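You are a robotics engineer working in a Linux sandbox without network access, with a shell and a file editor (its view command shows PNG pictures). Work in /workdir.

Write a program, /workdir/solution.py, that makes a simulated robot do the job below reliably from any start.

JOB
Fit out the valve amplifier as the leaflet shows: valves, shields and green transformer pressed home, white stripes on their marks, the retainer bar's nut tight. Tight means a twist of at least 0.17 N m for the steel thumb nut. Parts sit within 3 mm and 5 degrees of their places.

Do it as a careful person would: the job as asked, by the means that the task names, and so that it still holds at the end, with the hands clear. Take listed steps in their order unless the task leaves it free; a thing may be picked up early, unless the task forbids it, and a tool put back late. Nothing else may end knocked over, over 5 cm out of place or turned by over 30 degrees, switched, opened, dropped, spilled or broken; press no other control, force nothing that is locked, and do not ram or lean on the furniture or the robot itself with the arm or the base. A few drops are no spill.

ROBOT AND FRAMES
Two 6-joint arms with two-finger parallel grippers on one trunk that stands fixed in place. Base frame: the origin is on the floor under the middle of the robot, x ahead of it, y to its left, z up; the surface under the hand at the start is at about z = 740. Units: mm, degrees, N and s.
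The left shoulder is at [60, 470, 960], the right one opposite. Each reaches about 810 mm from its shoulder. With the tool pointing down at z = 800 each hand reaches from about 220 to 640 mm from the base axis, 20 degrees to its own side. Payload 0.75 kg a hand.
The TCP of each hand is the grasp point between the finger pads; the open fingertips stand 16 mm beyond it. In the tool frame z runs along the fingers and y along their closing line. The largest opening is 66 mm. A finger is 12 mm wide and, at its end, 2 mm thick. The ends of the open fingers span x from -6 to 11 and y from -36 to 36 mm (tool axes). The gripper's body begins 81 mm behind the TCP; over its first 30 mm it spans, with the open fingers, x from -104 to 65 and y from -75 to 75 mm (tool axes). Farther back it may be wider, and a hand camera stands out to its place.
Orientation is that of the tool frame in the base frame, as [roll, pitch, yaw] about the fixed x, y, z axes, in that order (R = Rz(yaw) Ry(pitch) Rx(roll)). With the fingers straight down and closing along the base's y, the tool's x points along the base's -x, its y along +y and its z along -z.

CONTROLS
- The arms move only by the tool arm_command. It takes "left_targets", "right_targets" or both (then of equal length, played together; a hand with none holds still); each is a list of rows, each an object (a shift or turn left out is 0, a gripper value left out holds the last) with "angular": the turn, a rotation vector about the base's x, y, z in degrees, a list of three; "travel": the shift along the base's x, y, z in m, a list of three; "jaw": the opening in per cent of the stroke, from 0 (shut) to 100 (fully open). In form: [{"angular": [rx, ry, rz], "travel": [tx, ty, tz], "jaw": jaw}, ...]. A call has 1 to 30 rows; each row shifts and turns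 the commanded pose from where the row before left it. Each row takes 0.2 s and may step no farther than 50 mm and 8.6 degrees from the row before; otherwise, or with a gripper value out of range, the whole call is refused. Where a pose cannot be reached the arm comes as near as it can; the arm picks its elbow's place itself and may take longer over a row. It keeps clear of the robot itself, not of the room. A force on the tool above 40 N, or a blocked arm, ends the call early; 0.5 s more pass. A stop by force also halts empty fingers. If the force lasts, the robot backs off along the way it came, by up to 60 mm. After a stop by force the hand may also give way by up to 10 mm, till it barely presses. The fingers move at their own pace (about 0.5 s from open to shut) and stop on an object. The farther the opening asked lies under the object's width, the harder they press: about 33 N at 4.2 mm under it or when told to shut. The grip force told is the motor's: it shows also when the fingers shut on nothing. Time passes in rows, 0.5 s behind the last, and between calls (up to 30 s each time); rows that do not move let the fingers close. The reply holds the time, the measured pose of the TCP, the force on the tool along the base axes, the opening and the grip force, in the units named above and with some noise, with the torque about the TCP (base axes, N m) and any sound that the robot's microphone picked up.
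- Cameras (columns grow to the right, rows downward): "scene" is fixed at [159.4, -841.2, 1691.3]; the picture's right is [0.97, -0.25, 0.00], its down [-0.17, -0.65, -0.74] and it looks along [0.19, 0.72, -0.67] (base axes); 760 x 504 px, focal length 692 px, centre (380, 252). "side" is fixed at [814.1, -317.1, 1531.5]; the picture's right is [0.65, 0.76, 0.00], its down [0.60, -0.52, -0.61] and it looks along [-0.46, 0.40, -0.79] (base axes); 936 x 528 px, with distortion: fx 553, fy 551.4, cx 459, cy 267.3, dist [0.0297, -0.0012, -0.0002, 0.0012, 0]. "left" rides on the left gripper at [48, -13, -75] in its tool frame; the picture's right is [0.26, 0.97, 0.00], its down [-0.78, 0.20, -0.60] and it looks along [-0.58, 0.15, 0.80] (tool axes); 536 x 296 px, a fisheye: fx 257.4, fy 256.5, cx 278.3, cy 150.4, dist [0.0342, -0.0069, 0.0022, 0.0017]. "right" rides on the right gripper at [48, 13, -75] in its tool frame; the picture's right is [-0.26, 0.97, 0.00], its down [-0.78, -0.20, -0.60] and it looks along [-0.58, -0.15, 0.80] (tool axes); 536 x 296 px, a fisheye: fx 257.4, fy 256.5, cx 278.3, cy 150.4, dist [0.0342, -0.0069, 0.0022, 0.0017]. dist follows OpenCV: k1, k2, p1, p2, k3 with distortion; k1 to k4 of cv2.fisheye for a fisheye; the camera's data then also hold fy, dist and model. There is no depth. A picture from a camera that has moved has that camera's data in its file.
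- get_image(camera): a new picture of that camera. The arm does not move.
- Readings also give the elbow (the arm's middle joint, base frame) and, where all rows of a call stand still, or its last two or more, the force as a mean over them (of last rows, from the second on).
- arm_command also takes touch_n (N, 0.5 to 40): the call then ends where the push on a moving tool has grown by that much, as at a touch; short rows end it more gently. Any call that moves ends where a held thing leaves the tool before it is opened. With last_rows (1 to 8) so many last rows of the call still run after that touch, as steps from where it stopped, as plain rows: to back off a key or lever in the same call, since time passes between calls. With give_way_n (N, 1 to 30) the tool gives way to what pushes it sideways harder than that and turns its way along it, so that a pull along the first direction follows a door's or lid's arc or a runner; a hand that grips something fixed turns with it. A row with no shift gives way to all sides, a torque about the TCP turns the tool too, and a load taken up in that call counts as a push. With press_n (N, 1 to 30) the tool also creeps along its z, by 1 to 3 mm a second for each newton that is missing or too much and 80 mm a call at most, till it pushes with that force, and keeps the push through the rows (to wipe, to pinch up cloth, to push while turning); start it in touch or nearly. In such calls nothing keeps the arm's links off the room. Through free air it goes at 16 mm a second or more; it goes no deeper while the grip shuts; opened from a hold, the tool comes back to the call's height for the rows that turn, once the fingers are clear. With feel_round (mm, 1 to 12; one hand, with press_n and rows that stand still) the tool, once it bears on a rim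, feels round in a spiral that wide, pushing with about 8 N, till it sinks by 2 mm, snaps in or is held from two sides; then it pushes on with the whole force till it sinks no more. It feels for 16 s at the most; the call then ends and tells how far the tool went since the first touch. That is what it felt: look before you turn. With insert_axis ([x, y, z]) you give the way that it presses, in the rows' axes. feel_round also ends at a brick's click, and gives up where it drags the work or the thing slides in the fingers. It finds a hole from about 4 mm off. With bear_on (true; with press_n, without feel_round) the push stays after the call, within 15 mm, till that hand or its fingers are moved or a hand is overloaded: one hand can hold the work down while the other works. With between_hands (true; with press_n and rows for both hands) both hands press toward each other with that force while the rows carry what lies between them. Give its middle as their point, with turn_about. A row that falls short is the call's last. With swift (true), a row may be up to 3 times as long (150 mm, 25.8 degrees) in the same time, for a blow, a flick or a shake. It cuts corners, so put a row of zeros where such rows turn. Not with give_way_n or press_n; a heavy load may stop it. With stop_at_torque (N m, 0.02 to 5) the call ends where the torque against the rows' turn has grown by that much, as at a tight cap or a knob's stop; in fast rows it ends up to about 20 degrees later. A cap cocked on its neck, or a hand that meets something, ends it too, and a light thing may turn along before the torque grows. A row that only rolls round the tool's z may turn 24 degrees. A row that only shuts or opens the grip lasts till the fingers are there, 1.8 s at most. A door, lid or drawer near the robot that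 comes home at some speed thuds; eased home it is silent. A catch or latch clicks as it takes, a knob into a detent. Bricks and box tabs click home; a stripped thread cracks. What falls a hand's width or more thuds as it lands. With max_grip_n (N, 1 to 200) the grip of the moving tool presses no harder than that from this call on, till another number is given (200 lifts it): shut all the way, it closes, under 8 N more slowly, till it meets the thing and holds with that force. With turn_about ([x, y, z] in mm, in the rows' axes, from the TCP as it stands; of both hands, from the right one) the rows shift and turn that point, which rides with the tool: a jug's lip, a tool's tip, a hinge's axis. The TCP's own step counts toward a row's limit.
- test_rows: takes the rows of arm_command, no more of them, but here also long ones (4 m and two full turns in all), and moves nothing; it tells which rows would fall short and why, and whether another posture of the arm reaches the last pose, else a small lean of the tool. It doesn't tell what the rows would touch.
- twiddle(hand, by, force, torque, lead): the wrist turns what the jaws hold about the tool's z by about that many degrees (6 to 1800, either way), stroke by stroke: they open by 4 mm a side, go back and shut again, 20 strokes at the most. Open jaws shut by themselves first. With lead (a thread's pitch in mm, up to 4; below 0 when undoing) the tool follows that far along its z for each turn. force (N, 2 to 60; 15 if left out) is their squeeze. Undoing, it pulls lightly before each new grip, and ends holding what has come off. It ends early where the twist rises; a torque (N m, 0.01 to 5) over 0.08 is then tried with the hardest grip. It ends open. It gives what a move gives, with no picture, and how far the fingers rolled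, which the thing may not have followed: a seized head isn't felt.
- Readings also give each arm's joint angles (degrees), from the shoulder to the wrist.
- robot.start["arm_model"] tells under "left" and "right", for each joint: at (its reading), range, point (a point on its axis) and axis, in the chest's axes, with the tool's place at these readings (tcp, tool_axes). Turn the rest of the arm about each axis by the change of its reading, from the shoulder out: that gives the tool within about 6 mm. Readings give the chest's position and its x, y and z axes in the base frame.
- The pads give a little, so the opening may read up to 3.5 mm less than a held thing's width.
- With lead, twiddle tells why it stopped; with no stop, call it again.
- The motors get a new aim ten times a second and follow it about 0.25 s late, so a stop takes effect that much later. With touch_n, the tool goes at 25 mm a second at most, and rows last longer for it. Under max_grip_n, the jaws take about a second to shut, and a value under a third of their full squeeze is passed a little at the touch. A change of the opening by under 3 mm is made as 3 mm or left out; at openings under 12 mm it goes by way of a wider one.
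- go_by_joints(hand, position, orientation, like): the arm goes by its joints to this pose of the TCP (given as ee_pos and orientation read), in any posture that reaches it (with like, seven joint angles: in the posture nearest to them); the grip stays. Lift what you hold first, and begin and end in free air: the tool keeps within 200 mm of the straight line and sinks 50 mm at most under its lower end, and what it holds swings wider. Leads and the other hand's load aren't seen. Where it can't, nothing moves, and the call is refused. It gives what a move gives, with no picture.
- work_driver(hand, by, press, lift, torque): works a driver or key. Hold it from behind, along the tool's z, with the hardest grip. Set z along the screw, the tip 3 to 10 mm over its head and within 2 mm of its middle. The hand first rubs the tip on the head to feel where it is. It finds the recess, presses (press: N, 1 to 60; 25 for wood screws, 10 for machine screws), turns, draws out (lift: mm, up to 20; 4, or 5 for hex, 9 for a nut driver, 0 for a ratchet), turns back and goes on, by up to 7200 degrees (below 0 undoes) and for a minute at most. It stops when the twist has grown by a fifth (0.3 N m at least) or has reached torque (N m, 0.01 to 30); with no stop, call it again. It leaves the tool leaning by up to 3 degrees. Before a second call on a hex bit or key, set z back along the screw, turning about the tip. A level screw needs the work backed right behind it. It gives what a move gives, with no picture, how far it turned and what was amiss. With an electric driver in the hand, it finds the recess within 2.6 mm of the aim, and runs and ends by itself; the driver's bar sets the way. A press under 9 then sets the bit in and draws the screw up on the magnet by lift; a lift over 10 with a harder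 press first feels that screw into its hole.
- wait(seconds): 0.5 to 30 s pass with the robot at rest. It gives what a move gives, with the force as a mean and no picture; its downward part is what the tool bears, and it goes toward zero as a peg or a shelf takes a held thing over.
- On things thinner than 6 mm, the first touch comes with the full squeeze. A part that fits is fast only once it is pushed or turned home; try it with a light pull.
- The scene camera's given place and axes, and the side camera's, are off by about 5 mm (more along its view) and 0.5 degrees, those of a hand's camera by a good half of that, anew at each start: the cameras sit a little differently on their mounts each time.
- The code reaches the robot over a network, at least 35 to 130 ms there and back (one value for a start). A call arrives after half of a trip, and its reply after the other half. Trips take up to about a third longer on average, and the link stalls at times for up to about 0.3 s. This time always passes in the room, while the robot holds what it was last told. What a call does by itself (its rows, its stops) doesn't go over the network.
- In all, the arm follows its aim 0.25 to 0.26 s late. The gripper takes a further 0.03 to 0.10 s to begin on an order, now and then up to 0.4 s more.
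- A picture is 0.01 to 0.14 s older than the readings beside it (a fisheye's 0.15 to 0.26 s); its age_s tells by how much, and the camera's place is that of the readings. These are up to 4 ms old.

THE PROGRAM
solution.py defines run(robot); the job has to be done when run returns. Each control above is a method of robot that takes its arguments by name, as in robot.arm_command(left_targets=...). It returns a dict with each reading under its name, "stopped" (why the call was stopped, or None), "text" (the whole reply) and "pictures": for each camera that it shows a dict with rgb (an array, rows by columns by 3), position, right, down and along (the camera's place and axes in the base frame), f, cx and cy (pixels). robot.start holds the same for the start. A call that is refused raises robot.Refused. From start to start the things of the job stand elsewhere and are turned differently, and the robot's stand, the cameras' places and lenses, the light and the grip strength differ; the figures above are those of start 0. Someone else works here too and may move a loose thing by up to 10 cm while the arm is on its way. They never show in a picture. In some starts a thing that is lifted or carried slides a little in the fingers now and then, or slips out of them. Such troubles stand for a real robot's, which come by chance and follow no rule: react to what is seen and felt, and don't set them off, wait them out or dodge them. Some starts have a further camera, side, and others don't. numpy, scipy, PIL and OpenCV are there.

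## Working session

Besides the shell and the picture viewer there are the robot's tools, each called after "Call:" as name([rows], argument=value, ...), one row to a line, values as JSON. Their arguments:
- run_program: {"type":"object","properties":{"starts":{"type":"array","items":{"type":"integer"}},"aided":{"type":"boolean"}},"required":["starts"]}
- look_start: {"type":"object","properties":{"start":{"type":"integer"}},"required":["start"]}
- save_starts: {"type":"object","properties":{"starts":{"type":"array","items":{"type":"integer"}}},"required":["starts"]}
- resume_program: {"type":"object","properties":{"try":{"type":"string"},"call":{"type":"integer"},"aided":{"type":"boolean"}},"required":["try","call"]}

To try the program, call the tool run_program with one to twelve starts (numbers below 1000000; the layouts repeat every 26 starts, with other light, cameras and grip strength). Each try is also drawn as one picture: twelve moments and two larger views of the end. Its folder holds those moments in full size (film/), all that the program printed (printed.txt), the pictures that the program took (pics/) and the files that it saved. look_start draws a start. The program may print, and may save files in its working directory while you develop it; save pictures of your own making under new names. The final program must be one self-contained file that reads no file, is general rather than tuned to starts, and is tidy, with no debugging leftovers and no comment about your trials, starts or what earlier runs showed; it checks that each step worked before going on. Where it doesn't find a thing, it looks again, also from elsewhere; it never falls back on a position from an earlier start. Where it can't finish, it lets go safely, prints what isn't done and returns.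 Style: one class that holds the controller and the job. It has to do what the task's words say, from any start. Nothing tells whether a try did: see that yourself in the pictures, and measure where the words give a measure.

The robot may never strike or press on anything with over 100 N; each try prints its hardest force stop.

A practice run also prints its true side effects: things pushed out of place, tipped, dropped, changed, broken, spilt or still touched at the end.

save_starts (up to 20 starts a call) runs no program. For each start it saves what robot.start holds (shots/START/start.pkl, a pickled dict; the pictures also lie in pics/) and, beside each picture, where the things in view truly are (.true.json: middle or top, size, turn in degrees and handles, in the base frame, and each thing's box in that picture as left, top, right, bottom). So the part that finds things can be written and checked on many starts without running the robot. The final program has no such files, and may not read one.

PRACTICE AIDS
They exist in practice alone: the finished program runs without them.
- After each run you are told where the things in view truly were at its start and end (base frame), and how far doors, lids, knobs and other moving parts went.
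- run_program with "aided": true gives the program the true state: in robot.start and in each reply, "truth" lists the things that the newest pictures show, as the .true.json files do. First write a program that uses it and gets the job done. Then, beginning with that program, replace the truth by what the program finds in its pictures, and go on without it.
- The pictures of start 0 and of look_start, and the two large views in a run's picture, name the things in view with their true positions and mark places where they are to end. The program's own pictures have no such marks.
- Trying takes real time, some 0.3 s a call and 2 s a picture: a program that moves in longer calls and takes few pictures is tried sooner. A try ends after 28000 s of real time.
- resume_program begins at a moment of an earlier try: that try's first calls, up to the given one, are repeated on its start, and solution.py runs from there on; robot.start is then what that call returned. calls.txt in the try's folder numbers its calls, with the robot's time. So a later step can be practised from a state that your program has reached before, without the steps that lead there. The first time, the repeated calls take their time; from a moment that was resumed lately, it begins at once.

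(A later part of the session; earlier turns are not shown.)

```bash
cd /workdir; cat src/00_head.py src/05_init.py src/35_parts.py src/40_survey.py
```

```text
"""Fits out the valve amplifier with two soft arms and their hand cameras.

Lengths are in mm, angles in degrees.  The arms are calibrated on the amplifier
itself, and all places are kept in that calibrated frame.
"""
import re
from itertools import product
from types import SimpleNamespace as Record

import cv2
import numpy as np
from scipy import ndimage
from scipy.spatial.transform import Rotation

SIDES = ("left", "right")
UP = np.array([0.0, 0.0, 1.0])
TABLE = 740.0

# The arms: link lengths, joint ranges, friction band (half, degrees), stiffness (N m a degree),
# sag (degrees for each m of the hand's lever) and the middle of the pads and of the tips in the tool frame.
UPPER_ARM, FOREARM, HAND, ELBOW_BEND = 305.94, 300.0, 200.0, 11.31
JOINT_LOW = np.array([-165.0, -95.0, 20.0, -160.0, 7.0, -163.0])
JOINT_HIGH = np.array([165.0, 69.3, 168.0, 160.0, 118.0, 163.0])
FRICTION = np.array([0.14, 1.07, 0.41, 0.17, 0.18, 0.17])
STIFFNESS = np.array([2.5, 2.6, 6.0, 0.6, 0.8, 0.5])
RUN_UP = np.array([0.6, 0.0, 0.0, 1.2, 1.2, 0.0])
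FELT, SHOULDER_ZERO = np.array([False, True, True, False, False, False]), 0.3
SAG = np.array([0.0, 2.06, 0.57, 3.0, 2.6, 0.0])
PAD, TIP = np.array([3.0, 0.0, 6.0]), np.array([4.0, 0.0, 16.0])
STROKE = 66.0
# The front and the top of the beam that carries the arms.
BEAM_FRONT, BEAM_TOP = 184.0, 840.0

# Outline of a fingertip as its camera sees it, in tool axes, y from the pad.
FINGER_OUTLINE = np.array([[13.7, 14.45, -12.0], [7.7, 3.45, 16.0], [7.7, 0.0, 16.0], [-1.5, 0.0, 16.0], [-14.6, 3.6, -20.0]])
# Cross sections of a finger: z, x from and to, y from and to.
FINGER_SECTIONS = np.array([[16, -2, 10, 0, 2], [0, -8, 12, 1, 8], [-20, -17, 17, 3, 18], [-45, -27, 29, 5, 25], [-66, -20, 20, 6, 25]], float)
# The rest of the hand as boxes: x, y and z from and to.
HAND_BOXES = np.array([(-20, 20, -76, 76, -95, -68), (-38, 20, -27, 27, -130, -95), (-112, -55, -30, 30, -130, -90),
                       (-55, -38, -20, 20, -130, -105), (20, 62, -24, 24, -92, -70), (-30, 30, -30, 30, -215, -130)], float)

# The amplifier in its own frame: x along the rows of sockets, the marks point to -y.
DECK, DECK_HALF, RIM = 790.0, np.array([111.7, 74.5]), 802.0
SOCKETS = {"green": [(80.0, -41.0)], "large": [(74.0, 41.0), (0.0, 41.0)], "small": [(26.0, -41.0), (-26.0, -41.0), (-78.0, -41.0)]}
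RINGS = {"green": (9.8, 17.5), "large": (9.8, 17.5), "small": (6.3, 11.7)}
POST, POST_SHOULDER, POST_TOP = (37.0, 41.0), 884.0, 905.0
PITCH, NUT_RUN, TIGHT = 1.0, 6.0, 0.28
# The mains transformer: its middle, and its core and end bells as half sizes, corner radius and top.
MAINS, MAINS_CORE, MAINS_BELLS = (-77.0, 41.0), (30.5, 19.0, 0.0, 850.0), (18.5, 25.0, 5.0, 842.0)

# The parts: radius, height, where the pads may take them (along the heading, above the foot),
# how far along the fingers, and the height of the foot at home.
SHAPES = {
    "small": Record(radius=10.4, height=56.0, grips=[(0, 27), (0, 35), (0, 43)], depth=6.0, home=795.5),
    "large": Record(radius=16.5, height=95.0, grips=[(0, 44), (0, 59), (0, 74)], depth=6.0, home=791.5),
    "green": Record(radius=16.5, height=61.0, grips=[(0, 30), (0, 42), (0, 54)], depth=6.0, home=791.5),
    "shield": Record(radius=14.0, height=66.0, grips=[(0, 32), (0, 45), (0, 58)], depth=6.0, home=790.0),
    "bar": Record(radius=17.0, height=8.0, grips=[(-36, 5), (-45, 5), (36, 5)], depth=12.0, home=POST_SHOULDER),
    "nut": Record(radius=12.0, height=14.0, grips=[(0, 11.0)], depth=12.0, home=POST_SHOULDER + 8.0),
}
NAMES = {"small": "small valve", "large": "large valve", "green": "green transformer", "shield": "shield", "bar": "retainer bar", "nut": "thumb nut"}
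COUNTS = {"green": 1, "large": 2, "small": 3, "shield": 3, "bar": 1, "nut": 1}
STAGES = {"green": 0, "large": 0, "small": 0, "shield": 1, "bar": 2, "nut": 3}
BAR_HALF, BAY_HALF = 56.0, 215.0
# A part that lies: the middle of its body, and where its two ends differ, along it from there and across.
MIDDLES = {"small": 27.0, "large": 50.0, "green": 36.0, "shield": 33.0}
ENDS = {"small": (np.linspace(17.5, 22.0, 4), np.linspace(-5.0, 5.0, 5)), "green": (np.linspace(28.0, 34.0, 5), np.linspace(-10.0, 10.0, 15))}
# How high over the bench a thing may stand: in the rack, on its rest or on the nut, or on the deck.
PERCHES = {"small": (0.0, 12.5), "large": (0.0, 12.5), "green": (0.0, 12.5), "shield": (0.0,), "bar": (0.0, 12.5, DECK - TABLE), "nut": (0.0,), "rack": (0.0,)}
FIELD_LOW, FIELD_STEP, FIELD_SIZE = np.array([200.0, -640.0, TABLE]), 6.0, (100, 210, 28)
LEANS, TURN_STEP, OPENING = np.arange(-145.0, 146.0, 5.0), 7.5, 11.0
# How far off its middle a standing part may be taken.
OFF_CENTRE = {"nut": 16.0, "large": 11.0}
# The skews with which a lying part may be taken, times its radius.
SKEWS = np.array([-200.0, 200.0, -400.0, 400.0])
# How far the rack is pushed when it keeps the hands from a part.
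SLIDE = 40.0
# Turning the nut over: the hand's leans, the height of its pads as the tips touch the bench, and that of the rim's middle on the face, on edge and on the collar.
ROLL, HUB, RIM_MIDDLES = (48.0, -36.0), 8.5, (5.0, 12.0, 9.0)
# Doubt about where a stripe is, in degrees: good enough to carry the part, to press it, and a mere guess.
SURE, FAIR, GUESS = 2.3, 6.0, 45.0
# The parts that are turned in their seats, and by how much at the least.
TURNED = {"green": SURE, "large": SURE, "nut": 90.0}


class Trouble(Exception):
    """A step did not work out; the message says which."""


def spin(axis, angle):
    """Rotation matrix about the x (0), y (1) or z (2) axis; angle may be an array."""
    angle = np.radians(angle)
    i, j = (axis + 1) % 3, (axis + 2) % 3
    matrix = np.zeros(np.shape(angle) + (3, 3))
    matrix[..., axis, axis] = 1.0
    matrix[..., i, i] = matrix[..., j, j] = np.cos(angle)
    matrix[..., j, i] = np.sin(angle)
    matrix[..., i, j] = -np.sin(angle)
    return matrix


def twist(vector):
    return cv2.Rodrigues(np.radians(np.asarray(vector, float)))[0]


def untwist(matrix):
    return Rotation.from_matrix(matrix).as_rotvec(degrees=True)


def attitude(heading, lean):
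    """Tool axes with the fingers level with each other, pointing `lean` away from straight down."""
    return spin(2, heading) @ spin(1, -np.asarray(lean, float)) @ np.diag([-1.0, 1.0, -1.0])


def wrap(angle):
    return (angle + 180.0) % 360.0 - 180.0


def unit(vectors):
    return vectors / (np.linalg.norm(vectors, axis=-1, keepdims=True) + 1e-12)


def bearing(vector):
    return np.degrees(np.arctan2(vector[..., 1], vector[..., 0]))


def compass(angle):
    angle = np.radians(angle)
    return np.stack([np.cos(angle), np.sin(angle), np.zeros_like(angle)], -1)


def rings(*circles, at=0.0):
    """Points on level circles, each given by its radius and height."""
    return np.vstack([radius * compass(np.arange(0.0, 360.0, 7.5)) + (at, 0.0, z) for radius, z in circles])


def slab(half_x, half_y, *heights):
    return np.array([(x, y, z) for x in (-half_x, half_x) for y in (-half_y, half_y) for z in heights])


# How the things look, as convex pieces: points, the layer that is higher inside, edge points, slack in mm.
# Glass and mirrors have edges of either sign; a valve's cap comes first, as it hides what lies behind it.
LOOKS = {
    "small": [(rings((10.1, 44.0), (7.5, 50.0), (1.5, 52.8)), "edge", 32, 0.1), (rings((10.4, 7.0), (10.4, 44.0)), "edge", 40, 0.1),
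              (rings((6.0, 15.0), (6.0, 39.0)), "edge", 28, 1.0), (rings((6.0, 15.0), (6.0, 39.0)), "-light", 16, 1.0),
              (rings((4.5, 51.4), (1.5, 52.8)), "-edge", 16, 3.0)],
    "large": [(rings(*((15.5 * np.cos(a), 79.0 + 15.5 * np.sin(a)) for a in np.linspace(0.0, 1.5, 9))), "edge", 32, 0.1),
              (rings((15.8, 33.0), (15.8, 79.0)), "edge", 32, 0.1), (rings((9.5, 31.0), (9.5, 79.0)), "-light", 16, 2.0),
              (rings((16.5, 11.0), (16.5, 31.0)), "-light", 24, 0.1), (rings((16.5, 11.0), (16.5, 31.0)), "edge", 24, 0.1)],
    "green": [(rings((16.5, 11.0), (16.5, 61.0)), "green", 48, 0.1)],
    "shield": [(rings((13.8, 0.0), (13.8, 64.5), (12.3, 66.0)), "any", 32, 0.2), (rings((12.3, 66.0)), "any", 16, 0.2), (rings((5.65, 66.0)), "-light", 24, 0.0)],
    "nut": [(rings((12.0, 4.0), (12.0, 14.0)), "any", 20, 0.3), (rings((11.7, 14.0)), "any", 16, 0.3), (rings((3.0, 14.0)), "-light", 16, 0.1)],
    "upturned": [(rings((12.0, 0.0), (12.0, 10.0)), "any", 20, 0.3), (rings((11.7, 10.0)), "any", 16, 0.3), (rings((6.8, 10.0), (6.8, 14.0)), "any", 16, 0.1),
                 (rings((6.8, 14.0)), "any", 12, 0.1), (rings((3.0, 14.0)), "-light", 16, 0.1)],
    "bar": [(slab(BAR_HALF, 17.0, 0.0, 8.0), "warm", 48, 0.1), (rings((13.0, 8.0), at=-37.0), "any", 12, 0.1),
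            (rings((13.0, 8.0), at=37.0), "any", 12, 0.1), (rings((3.3, 8.0)), "-light", 8, 0.1)],
    "rack": [(slab(105.0, 55.0, 0.0, 22.0), "warm", 64, 0.5)],
}
# The stripes on the keyed parts: radii, heights, degrees to clear ground beside them, and how squarely they must be seen.
STRIPES = {"large": [(16.7, np.linspace(14.0, 28.0, 6), 13, 0.4), (16.0, np.linspace(48.0, 72.0, 6), 11, 0.9)],
           "green": [(16.7, np.linspace(20.0, 56.0, 6), 13, 0.4), (np.linspace(9.0, 14.0, 6), 61.0, 22, 0.35)]}
# What gives a thing away: the height of a spot on its axis, a layer, its least value there, and the step of the search.
TELLTALES = {"small": (33.0, "-light", 0.17, 2.5), "large": (22.0, "-light", 0.25, 3.0), "green": (40.0, "green", 0.25, 4.0),
             "shield": (66.0, "-light", 0.3, 2.5), "nut": (14.0, "-light", 0.2, 1.5), "bar": (8.0, "warm", 0.4, 4.0), "rack": (22.0, "warm", 0.55, 8.0)}


class Fitter:
    """The controller and the job."""

    def __init__(self, robot):
        self.robot = robot
        self.arms = {side: self.make_arm(side) for side in SIDES}
        self.body, self.outlines = self.body_cloud(), {}
        self.amp, self.sightings = None, []
        self.middle, self.front, self.near, self.back = 0.0, 240.0, 330.0, 700.0
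        self.rack, self.pushed = np.array([0.0, 0.0, 0.0, 105.0, 55.0, 0.0, TABLE + 22.0]), False
        self.parts, self.fixtures, self.field = [], [self.rack], np.full(FIELD_SIZE, 99.0, np.float32)
        self.lost, self.rounds, self.pops, self.failures = [], 0, [], {}
        self.take_readings(robot.start)


    # ---------------------------------------------------------------- finding the parts

    @staticmethod
    def outline(kind, eye):
        """For each piece of a thing seen from `eye`: outline points, the ways along and out, and which are exposed."""
        ahead = unit(LOOKS[kind][0][0].mean(0) - eye)
        aside = unit(np.cross(ahead, (0.01, 0.02, 1.0)))
        basis = np.column_stack([aside, np.cross(ahead, aside)])

        def flat(points):
            return (100.0 * (points - eye) @ basis / ((points - eye) @ ahead)[:, None]).astype(np.float32)

        hulls = [points[cv2.convexHull(flat(points), returnPoints=False)[:, 0]] for points, *_ in LOOKS[kind]]
        edges = []
        for hull, (_, name, count, _) in zip(hulls, LOOKS[kind]):
            loop = np.vstack([hull, hull[:1]])
            run = np.append(0.0, np.cumsum(np.linalg.norm(np.diff(flat(loop), axis=0), axis=1)))
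            stops = (np.arange(count) + 0.5) * run[-1] / count
            points = np.column_stack([np.interp(stops, run, column) for column in loop.T])
            along = unit(np.diff(loop, axis=0))[np.searchsorted(run, stops) - 1]
            across = unit(np.cross(along, points - eye))
            across *= np.sign(np.sum(across * (points - hull.mean(0)), axis=1))[:, None]
            exposed = np.full(count, np.ptp(hull[:, 2]) > 0.1 or unit(eye - hull.mean(0))[2] > 0.25)
            for other, look in zip(hulls, LOOKS[kind]):
                if other is not hull and (look[1] == name == "-light" or look is LOOKS[kind][0] and look[1] == "edge" and name != "-edge"):
                    exposed &= [cv2.pointPolygonTest(flat(other), spot, True) < 0.0 for spot in flat(points + 1.5 * across).tolist()]
            edges.append((points, along, across, exposed))
        return edges

    def showing(self, views, point):
        """The views that have a point near enough and within their open area."""
        return [view for view in views if np.linalg.norm(view.place - point) < 480.0 and self.sample(self.layer(view, "open"), self.project(view, point[None]))[0] > 0.99]

    def consensus(self, views, name, points, share=0.5):
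        """A quantile of what the views show of a layer at each point; infinite where none sees it."""
        values = np.full((len(views),) + points.shape[:-1], np.inf, np.float32)
        for row, view in zip(values, views):
            pixels = self.project(view, points)
            seen = (self.sample(self.layer(view, "open"), pixels) > 0.99) & (np.linalg.norm(points - view.place, axis=-1) < 480.0)
            row[seen] = self.sample(self.layer(view, name), pixels[seen])
        values.sort(0)
        ranks = np.rint(share * np.maximum(np.isfinite(values).sum(0) - 1, 0)).astype(int)
        return np.take_along_axis(values, ranks[None], 0)[0]

    def match(self, views, kind, feet, frames, grain, solids):
        """How clearly the outline of a thing shows in the views at each of these poses."""
        middle = UP * np.vstack([look[0] for look in LOOKS[kind]])[:, 2].max() / 2
        slopes = np.arange(-85.0, 90.0, 10.0) if kind not in ("bar", "rack") else np.full(18, 89.0)
        if kind not in self.outlines:
            self.outlines[kind] = [self.outline(kind, middle + 300.0 * spin(1, -slope)[:, 0]) for slope in slopes]
        middles = feet + frames @ middle
        total, weight = np.zeros(len(feet)), np.full(len(feet), 0.5)
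        for view in views:
            far = np.linalg.norm(middles - view.place, axis=1)
            seen = np.flatnonzero((self.sample(self.layer(view, "open"), self.project(view, middles)) > 0.99) & (far < 480.0))
            seen = seen[self.in_sight(view.place, middles[seen], solids)]
            eyes = unit(np.einsum("ni,nij->nj", view.place - middles[seen], frames[seen]))
            bins = np.minimum(np.degrees(np.arcsin(eyes[:, 2])) // 10 + 9, 17).astype(int)
            facing = frames[seen] @ spin(2, bearing(eyes) * (slopes[0] < 0))
            score, count = np.zeros(len(seen)), np.zeros(len(seen))
            for index, (_, name, _, _) in enumerate(LOOKS[kind]):
                points, _, across, exposed = (np.array(column)[:, ::2] for column in zip(*(edges[index] for edges in self.outlines[kind])))
                pairs = np.concatenate([points - grain * across, points + grain * across], 1)[bins]
                pixels = self.project(view, feet[seen, None] + pairs @ np.swapaxes(facing, 1, 2))
                step = self.step(view, name, *np.split(pixels, 2, 1)) - 0.05 * (name == "any")
                usable = exposed[bins] & np.logical_and(*np.split(self.sample(self.layer(view, "open"), pixels) > 0.99, 2, 1))
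                score += np.sum(np.clip(step / 0.3, -1.0, 1.0) * usable, axis=1)
< truncated lines 249-326 >
...me[:, 2]) ** 2) ** 3 * min(200.0 / np.linalg.norm(middle - view.place), 1.5)
            total += trust * np.clip(shades[1] - shades[0], -0.4, 0.4) if len(shades) == 2 else 0.0
        return total

    def refine(self, views, kind, foot, frame, step, count, spread, solids, sense=0.0):
        """A thing's pose and score from a guess that may be some steps off.

        One that lies is also tried end for end; `sense` is the evidence so far that it lies the guessed way round."""
        guesses, fits, lying = [(foot, frame, sense)], [], frame[2, 2] < 0.7
        if lying:
            guesses.append((foot + 2.0 * MIDDLES[kind] * frame[:, 2], spin(2, 180.0) @ frame, -sense))
        for *guess, sense in guesses:
            fit = self.fit(views, kind, *self.home_in(views, kind, *guess, step, count, solids), spread, (3, 2), TELLTALES[kind][0], solids)
            fit.sense = sense + (self.end_signs(views, kind, fit.foot, fit.frame, solids) if lying and kind in ENDS else 0.0)
            fits.append(fit)
        best = max(fits, key=lambda fit: fit.score + fit.sense)
        best.sense = best.sense + best.score - np.mean([fit.score + fit.sense for fit in fits])
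        return best

    def new_part(self, kind, foot, frame, score, sense=0.0):
        part = Record(kind=kind, score=score, sense=sense, seat=None, home=None, others=None, doubt=GUESS, looked=np.zeros(360), moves=0, misses=0, tried=[], turned=0.0)
        part.foot, part.frame, part.inside, part.gripped = foot, frame, (foot, frame), (foot, frame)
        part.solid = self.solid_of(kind, foot, frame) if kind in SHAPES else None
        return part

    def candidates(self, views, kind, xs, ys, lying, solids):
        """The best few poses of a kind of thing over a patch of the bench, standing or lying."""
        tell, name, least, grain = TELLTALES[kind]
        if lying:
            levels, frames = [TABLE + SHAPES[kind].radius], spin(2, np.arange(0.0, 360.0, 20.0)) @ spin(1, 90.0)
        else:
            levels = TABLE + tell + np.array(PERCHES[kind])
            frames = spin(2, np.arange(0.0, 180.0, 6.0) if kind in ("bar", "rack") else np.zeros(1))
        step = grain * (1.5 if lying else 1.0)
        cells = np.array([self.grid(np.arange(*xs, step), np.arange(*ys, step), level) for level in levels])
        values = np.nan_to_num(self.consensus(views, name.lstrip("-"), cells, 0.2 if lying and kind == "shield" else 0.5), posinf=float(name[0] == "-"))
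        if name[0] == "-":
            values = np.minimum(ndimage.grey_closing(values, (1, 13, 13)), 1.0 if kind in ("small", "large") else 1.3) - values
        elif kind in ("bar", "rack"):
            values = ndimage.uniform_filter(values, (1, 7, 7))
        cells = cells[(values > least) & (np.minimum(self.distance(cells, solids), self.beside(cells)) > (6.0 if lying else 0.0))]
        frames = np.tile(frames, (len(cells), 1, 1))
        cells = np.repeat(cells, len(frames) // max(len(cells), 1), axis=0)
        feet = cells - tell * frames[:, :, 2]
        scores, found = self.match(views, kind, feet, frames, grain, solids), []
        while len(found) < 3 + 2 * COUNTS.get(kind, 0) and scores.max(initial=0.0) > 0.12:
            best = scores.argmax()
            scores[np.hypot(*(cells - cells[best]).T[:2]) < 6.0 * grain] = 0.0
            how = (4, (3, 3, 2, 2, 2, 5)) if lying else (2, (8, 8, 8, 0.2, 0.2, 8))
            fit = self.refine(self.showing(views, cells[best]), kind, feet[best], frames[best], step / 2.5, *how, solids)
            found.append(self.new_part(kind, fit.foot, fit.frame, fit.score, fit.sense))
        return found

    def find_parts(self, views, xs, ys):
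        """Adds the parts that are still unaccounted for, as far as they show on this patch of the bench."""
        for kind in ("bar", "green", "large", "shield", "small", "nut"):
            missing = COUNTS[kind] - sum(part.kind == kind for part in self.parts)
            if not missing:
                continue
            solids = self.solids()
            found = self.candidates(views, kind, xs, ys, False, solids)
            if kind == "small" or kind in MIDDLES and sum(part.score > 0.9 for part in found) < missing:
                found += self.candidates(views, kind, xs, ys, True, solids)
            for part in sorted(found, key=lambda part: -part.score):
                axis = part.foot + np.linspace(0.45, 0.9, 5)[:, None] * SHAPES[kind].height * part.frame[:, 2]
                apart = self.distance(axis, [solid for solid in self.solids() if solid[6] > TABLE + 13.5]).min() > min(SHAPES[kind].radius, 12.0) - (8.0 if self.lies(part) else 4.0)
                if missing and apart and part.score > (0.7 if kind == "nut" else 0.55):
                    self.parts.append(part)
                    missing -= 1
            for view in views:
                view.layers = {name: view.layers[name] for name in ("open", "grey") if name in view.layers}

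    def find_rack(self, views):
        racks = self.candidates(views, "rack", (self.front + 50.0, self.back - 50.0), (self.middle - 220.0, self.middle + 220.0), False, self.amp_solids())
        for rack in sorted((rack for rack in racks if rack.score > 0.55), key=lambda rack: -rack.score)[:1]:
            self.rack[:3] = (*rack.foot[:2], bearing(rack.frame[:, 0]))

    def find_neighbours(self, views):
        """Finds how high the things of the neighbouring bays stand."""
        xs, ys, zs = (FIELD_LOW[axis] + FIELD_STEP * np.arange(FIELD_SIZE[axis]) for axis in range(3))
        beside = np.abs(np.abs(ys - self.middle) - BAY_HALF - 110.0) < 90.0
        taken = np.zeros(FIELD_SIZE, bool)
        taken[:, beside, 0] = ((xs > self.front + 10.0) & (xs < self.back))[:, None]
        for level in np.flatnonzero(zs < TABLE + 110.0)[1:]:
            cells = self.grid(xs, ys[beside], zs[level])[taken[:, beside, level - 1]]
            stays = np.zeros(taken[:, beside, level].shape, bool)
            stays[taken[:, beside, level - 1]] = self.consensus(views, "vivid", cells, 0.2) > 0.3
            taken[:, beside, level] = ndimage.binary_opening(stays, np.ones((3, 3)))
        taken[..., 0] = False
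        self.field = (ndimage.distance_transform_edt(~taken) * FIELD_STEP - FIELD_STEP / 2).astype(np.float32)

    def beside(self, points):
        """From each point to the things of the neighbouring bays."""
        cells = np.clip(np.rint((points - FIELD_LOW) / FIELD_STEP), 0, np.array(FIELD_SIZE) - 1).astype(np.int16)
        return self.field[cells[..., 0], cells[..., 1], cells[..., 2]]

    def stripe_signs(self, views, kind, foot, frame, solids):
        """For each degree round a keyed part's own axes: how much it looks like the stripe, and how well it is seen."""
        angles = np.arange(360.0)
        total, weight = np.zeros(360), np.zeros(360)
        for view in views:
            for radii, heights, flank, square in STRIPES[kind]:
                points = foot + (np.array(radii)[..., None] * compass(angles)[:, None] + np.array(heights)[..., None] * UP) @ frame.T
                normals = (compass(angles) if np.ndim(heights) else np.tile(UP, (360, 1))) @ frame.T
                pixels, middles = self.project(view, points), points.mean(1)
                facing = np.sum(normals * unit((view.place - middles) @ (np.eye(3) - np.ndim(heights) * np.outer(frame[:, 2], frame[:, 2]))), axis=1)
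                shade = self.sample(self.layer(view, "white" if kind == "large" else "green"), pixels) * (1.0 if kind == "large" else -1.0)
                inside = ndimage.uniform_filter1d(shade, 7, axis=0, mode="wrap")
                ridge = np.quantile(inside - np.maximum(np.roll(shade, flank, 0), np.roll(shade, -flank, 0)), 0.35, axis=1)
                width = np.linalg.norm(np.roll(pixels, 6, 0) - np.roll(pixels, -6, 0), axis=2).mean(1)
                seen = (self.sample(self.layer(view, "open"), pixels).min(1) > 0.99) & (facing > square) & self.in_sight(view.place, middles, solids, 2.5)
                trust = seen * np.clip(width / 6.0 - 0.25, 0.0, 1.0) * np.clip(np.linalg.norm(pixels[:, 0] - pixels[:, -1], axis=1) / 12.0, 0.0, 1.0)
                total += trust * np.clip(ridge, -0.05, 0.3)
                weight += trust
        return total, weight

    # ---------------------------------------------------------------- the survey

    def park(self, arm):
        self.follow(arm, self.swing(arm, self.joints_for(arm, np.array([370.0, -430.0 * arm.sign, 1080.0]), attitude(0.0, 10.0))))

    def viewpoint(self, arm, target, heading, lean, distance, off=20.0):
        """Joint angles from which the camera has the target above the fingers, leaning no more than needed."""
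        outward = bearing(target - arm.shoulder)
        for share in np.linspace(0.0, 1.0, 21):
            axes = attitude(heading + share * wrap(outward - heading), lean + share * (45.0 - lean))
            place = target - axes @ (distance * spin(1, -off)[:, 2] + (48.0, 0.0, -75.0))
            place[2] = max(place[2], 950.0)
            if self.inverse(arm, place, axes)[1] < 565.0:
                return self.joints_for(arm, place, axes)
        return None

    def visit(self, arm, target, *how):
        joints = self.viewpoint(arm, np.array(target, float), *how)
        if joints is None:
            return []
        self.follow(arm, self.swing(arm, joints), rest=2)
        return [self.look(arm)]

    def sweep(self, arm, turn=0.0):
        """Views of this arm's half of the bench."""
        views = []
        for row, (y, heading) in enumerate(((215.0, 15.0), (90.0, 40.0), (-35.0, 20.0))):
            for x in (290.0, 400.0, 510.0, 630.0)[::-1 if row % 2 else 1]:
                views += self.visit(arm, (x, -y * arm.sign, TABLE), (heading + turn) * arm.sign, -12.0, 310.0)
        return views

    def circle_round(self, arm, target, aside=0.0):
        """Views of one place from four sides."""
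        outward, views = bearing(target - arm.shoulder), []
        for turn, lean, distance in ((55, -10, 270), (15, 35, 240), (-35, 25, 250), (-60, -10, 270)):
            views += self.visit(arm, target, outward - (turn + aside) * arm.sign, lean, distance, 24.0)
        return views

    def sure_sightings(self, views):
        """The sightings of the amplifier, one for each view, that leave no doubt."""
        sightings = []
        for view in views:
            self.place_view(view)
            guess = self.search_amp([view], bearing(self.amp[1][:, 0]) + np.arange(-8.0, 9.0, 4.0))
            sightings.append(self.sight_amp([view], guess, (10, 3), (6, 3, 2, 1.5)))
            view.layers.clear()
        return [sighting for sighting in sightings if sighting.share > 0.75 and sighting.count > 100]

    def look_over(self, arm):
        """Views of the bench and round the amplifier, till this arm has sighted it often enough."""
        views = self.sweep(arm)
        for view in views[::4]:
            self.sight_fingers(view)
        self.amp = self.amp if self.sightings else self.search_amp(views)
        sure = self.sure_sightings(views)
        for aside in (0.0, 18.0, -18.0):
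            self.amp = min((one.amp for one in sure), key=lambda amp: sum(np.linalg.norm(other.amp[0] - amp[0]) for other in sure), default=self.amp)
            more = self.circle_round(arm, np.append(self.amp[0][:2], DECK), aside)
            views, sure = views + more, sure + self.sure_sightings(more)
            if len(sure) >= 6:
                break
            self.amp = self.search_amp(more or views)
        for sighting in sure:
            if np.linalg.norm(sighting.amp[0] - np.median([other.amp[0] for other in sure], axis=0)) < 45.0:
                self.add_sighting(sighting)
        self.park(arm)
        return views

    def survey(self):
        """Looks the bench over with both hands, finds the amplifier and calibrates the arms on it."""
        self.park(self.arms["right"])
        views = [view for arm in self.arms.values() for view in self.look_over(arm)]
        if not self.sightings:
            raise Trouble("the amplifier was not found")
        self.calibrate()
        self.calibrate()
        for view in views:
            self.place_view(view)
        return views

    def follow_amp(self, views):
        """Finds the amplifier again, in case it has been moved, and with it the parts that sit in it."""
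        views = sorted(views, key=lambda view: np.linalg.norm(self.project(view, self.amp[0]) - (view.centre[0], 90.0)))[:10]
        best = max((self.sight_amp(views, guess, (10, 3), (7, 4, 2, 1.5)) for guess in (self.amp, self.search_amp(views))), key=lambda found: found.share)
        if best.share > 0.45 and np.linalg.norm(best.amp[0] - self.amp[0]) + np.linalg.norm(untwist(best.amp[1] @ self.amp[1].T)) > 4.0:
            old, self.amp = self.amp, (np.append(best.amp[0][:2], DECK), spin(2, bearing(best.amp[1][:, 0])))
            turn = self.amp[1] @ old[1].T
            for part in self.parts:
                if part.seat:
                    self.put_at(part, self.amp[0] + turn @ (part.foot - old[0]), turn @ part.frame)

    def find_loose(self, views):
        """Adds the missing parts that these views show, and reads their stripes; a part that stands high may hide the nut."""
        known = len(self.parts)
        self.find_parts(views, (self.front + 5.0, self.back - 10.0), (self.middle - 290.0, self.middle + 290.0))
        for part in self.parts[known:]:
            self.read_stripe(part, self.showing(views, part.foot + TELLTALES[part.kind][0] * part.frame[:, 2]))
        for part in sorted(self.loose(), key=lambda part: -part.foot[2]):
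            perched = part.kind != "bar" and not self.lies(part) and part.foot[2] > TABLE + 9.0 and self.distance(part.foot[None], self.fixtures)[0] > 0.0
            if perched and not any(other.kind == "nut" for other in self.parts):
                self.parts.append(self.new_part("nut", np.append(part.foot[:2], TABLE), np.eye(3), 0.0))

    def look_again(self):
        """Looks the bench over anew, each time from other sides, for what has moved or is missing."""
        views, self.rounds = [], self.rounds + 1
        for arm in self.arms.values():
            self.retire(arm)
        for arm in (arm for arm in self.arms.values() if not arm.holds):
            self.set_jaw(arm, STROKE)
            views += self.sweep(arm, (0.0, -25.0, 25.0)[self.rounds % 3])
            for place in self.lost:
                views += self.circle_round(arm, np.append(place[:2], TABLE + 20.0))
            self.park(arm)
        self.lost = []
        self.follow_amp(views)
        self.find_rack(views)
        for part in self.loose():
            near = self.showing(views, part.foot + TELLTALES[part.kind][0] * part.frame[:, 2])
            if all(part is not arm.holds for arm in self.arms.values()) and len(near) > 2 and not self.confirm(part, near, 3):
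                self.parts = [other for other in self.parts if other is not part]
        self.find_loose(views)
```

```bash
cd /workdir; sed -n 66,150p src/35_parts.py; cat dev/e18.py; cat dev/build.py
```

```text
                step = self.step(view, name, *np.split(pixels, 2, 1)) - 0.05 * (name == "any")
                usable = exposed[bins] & np.logical_and(*np.split(self.sample(self.layer(view, "open"), pixels) > 0.99, 2, 1))
                score += np.sum(np.clip(step / 0.3, -1.0, 1.0) * usable, axis=1)
                count += usable.sum(1)
            trust = (300.0 / far[seen]) ** 2 / 25.0
            total[seen] += trust * score
            weight[seen] += trust * count
        return total / weight

    def fit(self, views, kind, foot, frame, spread, reaches=(5, 3, 2), pivot=0.0, solids=None, basis=np.eye(3)):
        """Fits a thing's pose to its edges, from a guess that may be off by `spread` (shifts along a basis, turns about a pivot)."""
        centre, pieces = foot + frame @ (pivot * UP if np.ndim(pivot) == 0 else pivot), np.eye(len(LOOKS[kind]))

        def posed(values):
            turn = twist(basis @ values[3:6])
            return centre + basis @ values[:3] + turn @ (foot - centre), turn @ frame

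        values, spread = np.zeros(6 + len(pieces)), np.append(spread, np.full(len(pieces), 0.5))
        for reach in reaches:
            place, axes = posed(values)
            tracks, swells, expected = [], [], 0
            for view in views:
                scale = view.focal[0] / np.linalg.norm(place + axes @ LOOKS[kind][0][0].mean(0) - view.place)
                for (points, along, across, exposed), (_, name, _, slack), piece in zip(self.outline(kind, (view.place - place) @ axes), LOOKS[kind], pieces):
                    spots, weight = place + points @ axes.T, 1.0 / np.hypot(1.0, 2.0 * slack * scale)
                    found, normals, clear, shown = self.trace(view, spots, (along @ axes.T, across @ axes.T), name, 0.035, reach + round(slack * scale))
                    if solids is not None:
                        exposed = exposed & self.in_sight(view.place, spots, solids)
                    if kind in STRIPES:
                        exposed = exposed & ((np.abs(bearing(points)) > 40.0) | (np.abs(along[:, 2]) < 0.7))
                    use = clear & exposed
                    expected += np.sum(shown & exposed)
                    tracks.append((view, points[use], found[use], weight * normals[use]))
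                    swells.append(np.tile(weight * scale * piece, (use.sum(), 1)))
            swells = np.vstack(swells)
            values, _, misses = self.adjust(lambda values: self.edge_misses(tracks, *posed(values)) + swells @ values[6:],
                                            values, 0.0 * values, spread / 2.0, 0.25 * reach, 2)
        foot, frame = posed(values)
        share = np.sum(np.abs(misses) < 1.0) / max(expected, 20)
        score = self.match(views, kind, foot[None], frame[None], 2.0 if len(views) > 2 else 1.5, () if solids is None else solids)[0] + share / 2
        return Record(foot=foot, frame=frame, share=share, score=score, change=values)

    @staticmethod
    def grid(xs, ys, height):
        return np.stack([*np.meshgrid(xs, ys, indexing="ij"), np.full((len(xs), len(ys)), height)], -1)

    def find_bench(self, views):
        """Finds the bay between the two tapes, the bench's front edge and the foot of the leaflet."""
        xs, ys = np.arange(200.0, 800.0, 3.0), self.amp[0][1] + np.arange(-480.0, 400.0, 2.0)
        light = np.minimum(self.consensus(views, "light", self.grid(xs, ys, TABLE)), 2.0)
        ridge = np.clip(light - np.maximum(np.roll(light, 6, 1), np.roll(light, -6, 1)), 0.0, 0.2)[(xs > 290) & (xs < 650)].mean(0)
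        pairs = np.interp(ys - BAY_HALF, ys, ridge) + np.interp(ys + BAY_HALF, ys, ridge)
        self.middle = ys[np.argmax(pairs * (np.abs(ys - self.amp[0][1]) < 170.0))]
        bay = light[:, np.abs(ys - self.middle) < 170.0]
        self.front = xs[np.argmax(np.mean(np.abs(bay - 1.0) < 0.22, axis=1) > 0.5)]
        paper = (np.mean(bay > 1.15, axis=1) > 0.3) & (xs > 600.0)
        self.back = xs[paper.argmax()] - 4.0 if paper.any() else 740.0

    def home_in(self, views, kind, foot, frame, step, count, solids):
        """The best match among the poses a few steps aside of this one; the nearer ones are preferred a little."""
        tell, steps = TELLTALES[kind][0], step * np.arange(-count, count + 1.0)
        turns = np.arange(-15.0, 16.0, 5.0) if frame[2, 2] < 0.7 else np.arange(-4.0, 5.0, 2.0) if kind == "bar" else np.zeros(1)
        frames = np.tile(spin(2, turns) @ frame, (len(steps) ** 2, 1, 1))
        shifts = np.repeat(self.grid(steps, steps, 0.0).reshape(-1, 3), len(turns), axis=0)
        feet = foot + shifts + tell * (frame[:, 2] - frames[:, :, 2])
        best = np.argmax(self.match(views, kind, feet, frames, max(step, 2.0), solids) - 0.006 * np.linalg.norm(shifts, axis=1))
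        return feet[best], frames[best]

    def end_signs(self, views, kind, foot, frame, solids):
        """Evidence that a lying part has its ends where this pose has them: a small valve's cap is darker, the transformer's pins are mottled."""
        patch = self.grid(*ENDS[kind], 0.0).reshape(-1, 3) @ spin(2, bearing(frame[:, 2])).T
        middle, total = foot + MIDDLES[kind] * frame[:, 2], 0.0
        for view in views:
            shades = []
            for points in (middle + patch, middle - patch):
                pixels = self.project(view, points)
                seen = (self.sample(self.layer(view, "open"), pixels) > 0.99) & self.in_sight(view.place, points, solids)
                if seen.mean() > 0.6:
                    light = self.sample(self.layer(view, "light"), pixels[seen])
                    shades.append(np.log(np.median(light) + 0.1 if kind == "small" else np.std(light) + 0.04))
            trust = (1.0 - (unit(middle - view.place) @ frame[:, 2]) ** 2) ** 3 * min(200.0 / np.linalg.norm(middle - view.place), 1.5)
            total += trust * np.clip(shades[1] - shades[0], -0.4, 0.4) if len(shades) == 2 else 0.0
        return total

    def refine(self, views, kind, foot, frame, step, count, spread, solids, sense=0.0):
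def checkpoint(robot):
    import glob, re
    t = robot.start['t']; best = None
    for p in sorted(glob.glob(f'/workdir/runs/*_start{here()}/printed.txt'), reverse=True):
        for name, call, tt in re.findall(r'dump (\S+) call (\d+) t (\S+)', open(p).read()):
            if abs(float(tt) - t) < .051: return load(robot, os.path.dirname(p) + f'/{name}.pkl')
def run(robot):
    watch(); t0 = time.time()
    if robot.start['t'] > 1:
        F, d = checkpoint(robot); upgrade(F)
        if not F.parts: F.take_stock(d['views'])
        if not F.failures: F.failures = dict.fromkeys(d['steps'], 0)
        F.failures = dict.fromkeys(F.failures, 0)
        del d
    else:
        F = Fitter(Spy(robot)); Log.quiet = True; views = F.survey(); dump(F, 'survey', views=views); Log.quiet = False; Log.views = []
        F.take_stock(views); del views
    try:
        F.work()
    except Exception:
        traceback.print_exc()
    dump(F, f'm{Log.k}', views=Log.views)
    F.withdraw()
    print('END', {k: v for k, v in F.failures.items() if v}, 'left', [s for s in F.failures if not F.filled(*s)], 'real %.0f cpu %.0f' % (time.time() - t0, time.process_time()))
import glob,sys,os
root=os.path.dirname(os.path.abspath(__file__))+'/..'
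def core(): return ''.join(open(f).read() for f in sorted(glob.glob(root+'/src/[0-8]*.py')))
if __name__=='__main__':
    tail=open(root+'/dev/harness.py').read()+''.join(open(f).read() for f in sys.argv[1:]) if len(sys.argv)>1 else open(root+'/src/99_run.py').read()
    open(root+'/solution.py','w').write(core().rstrip()+'\n\n\n'+tail)
    compile(open(root+'/solution.py').read(),'solution.py','exec')
```

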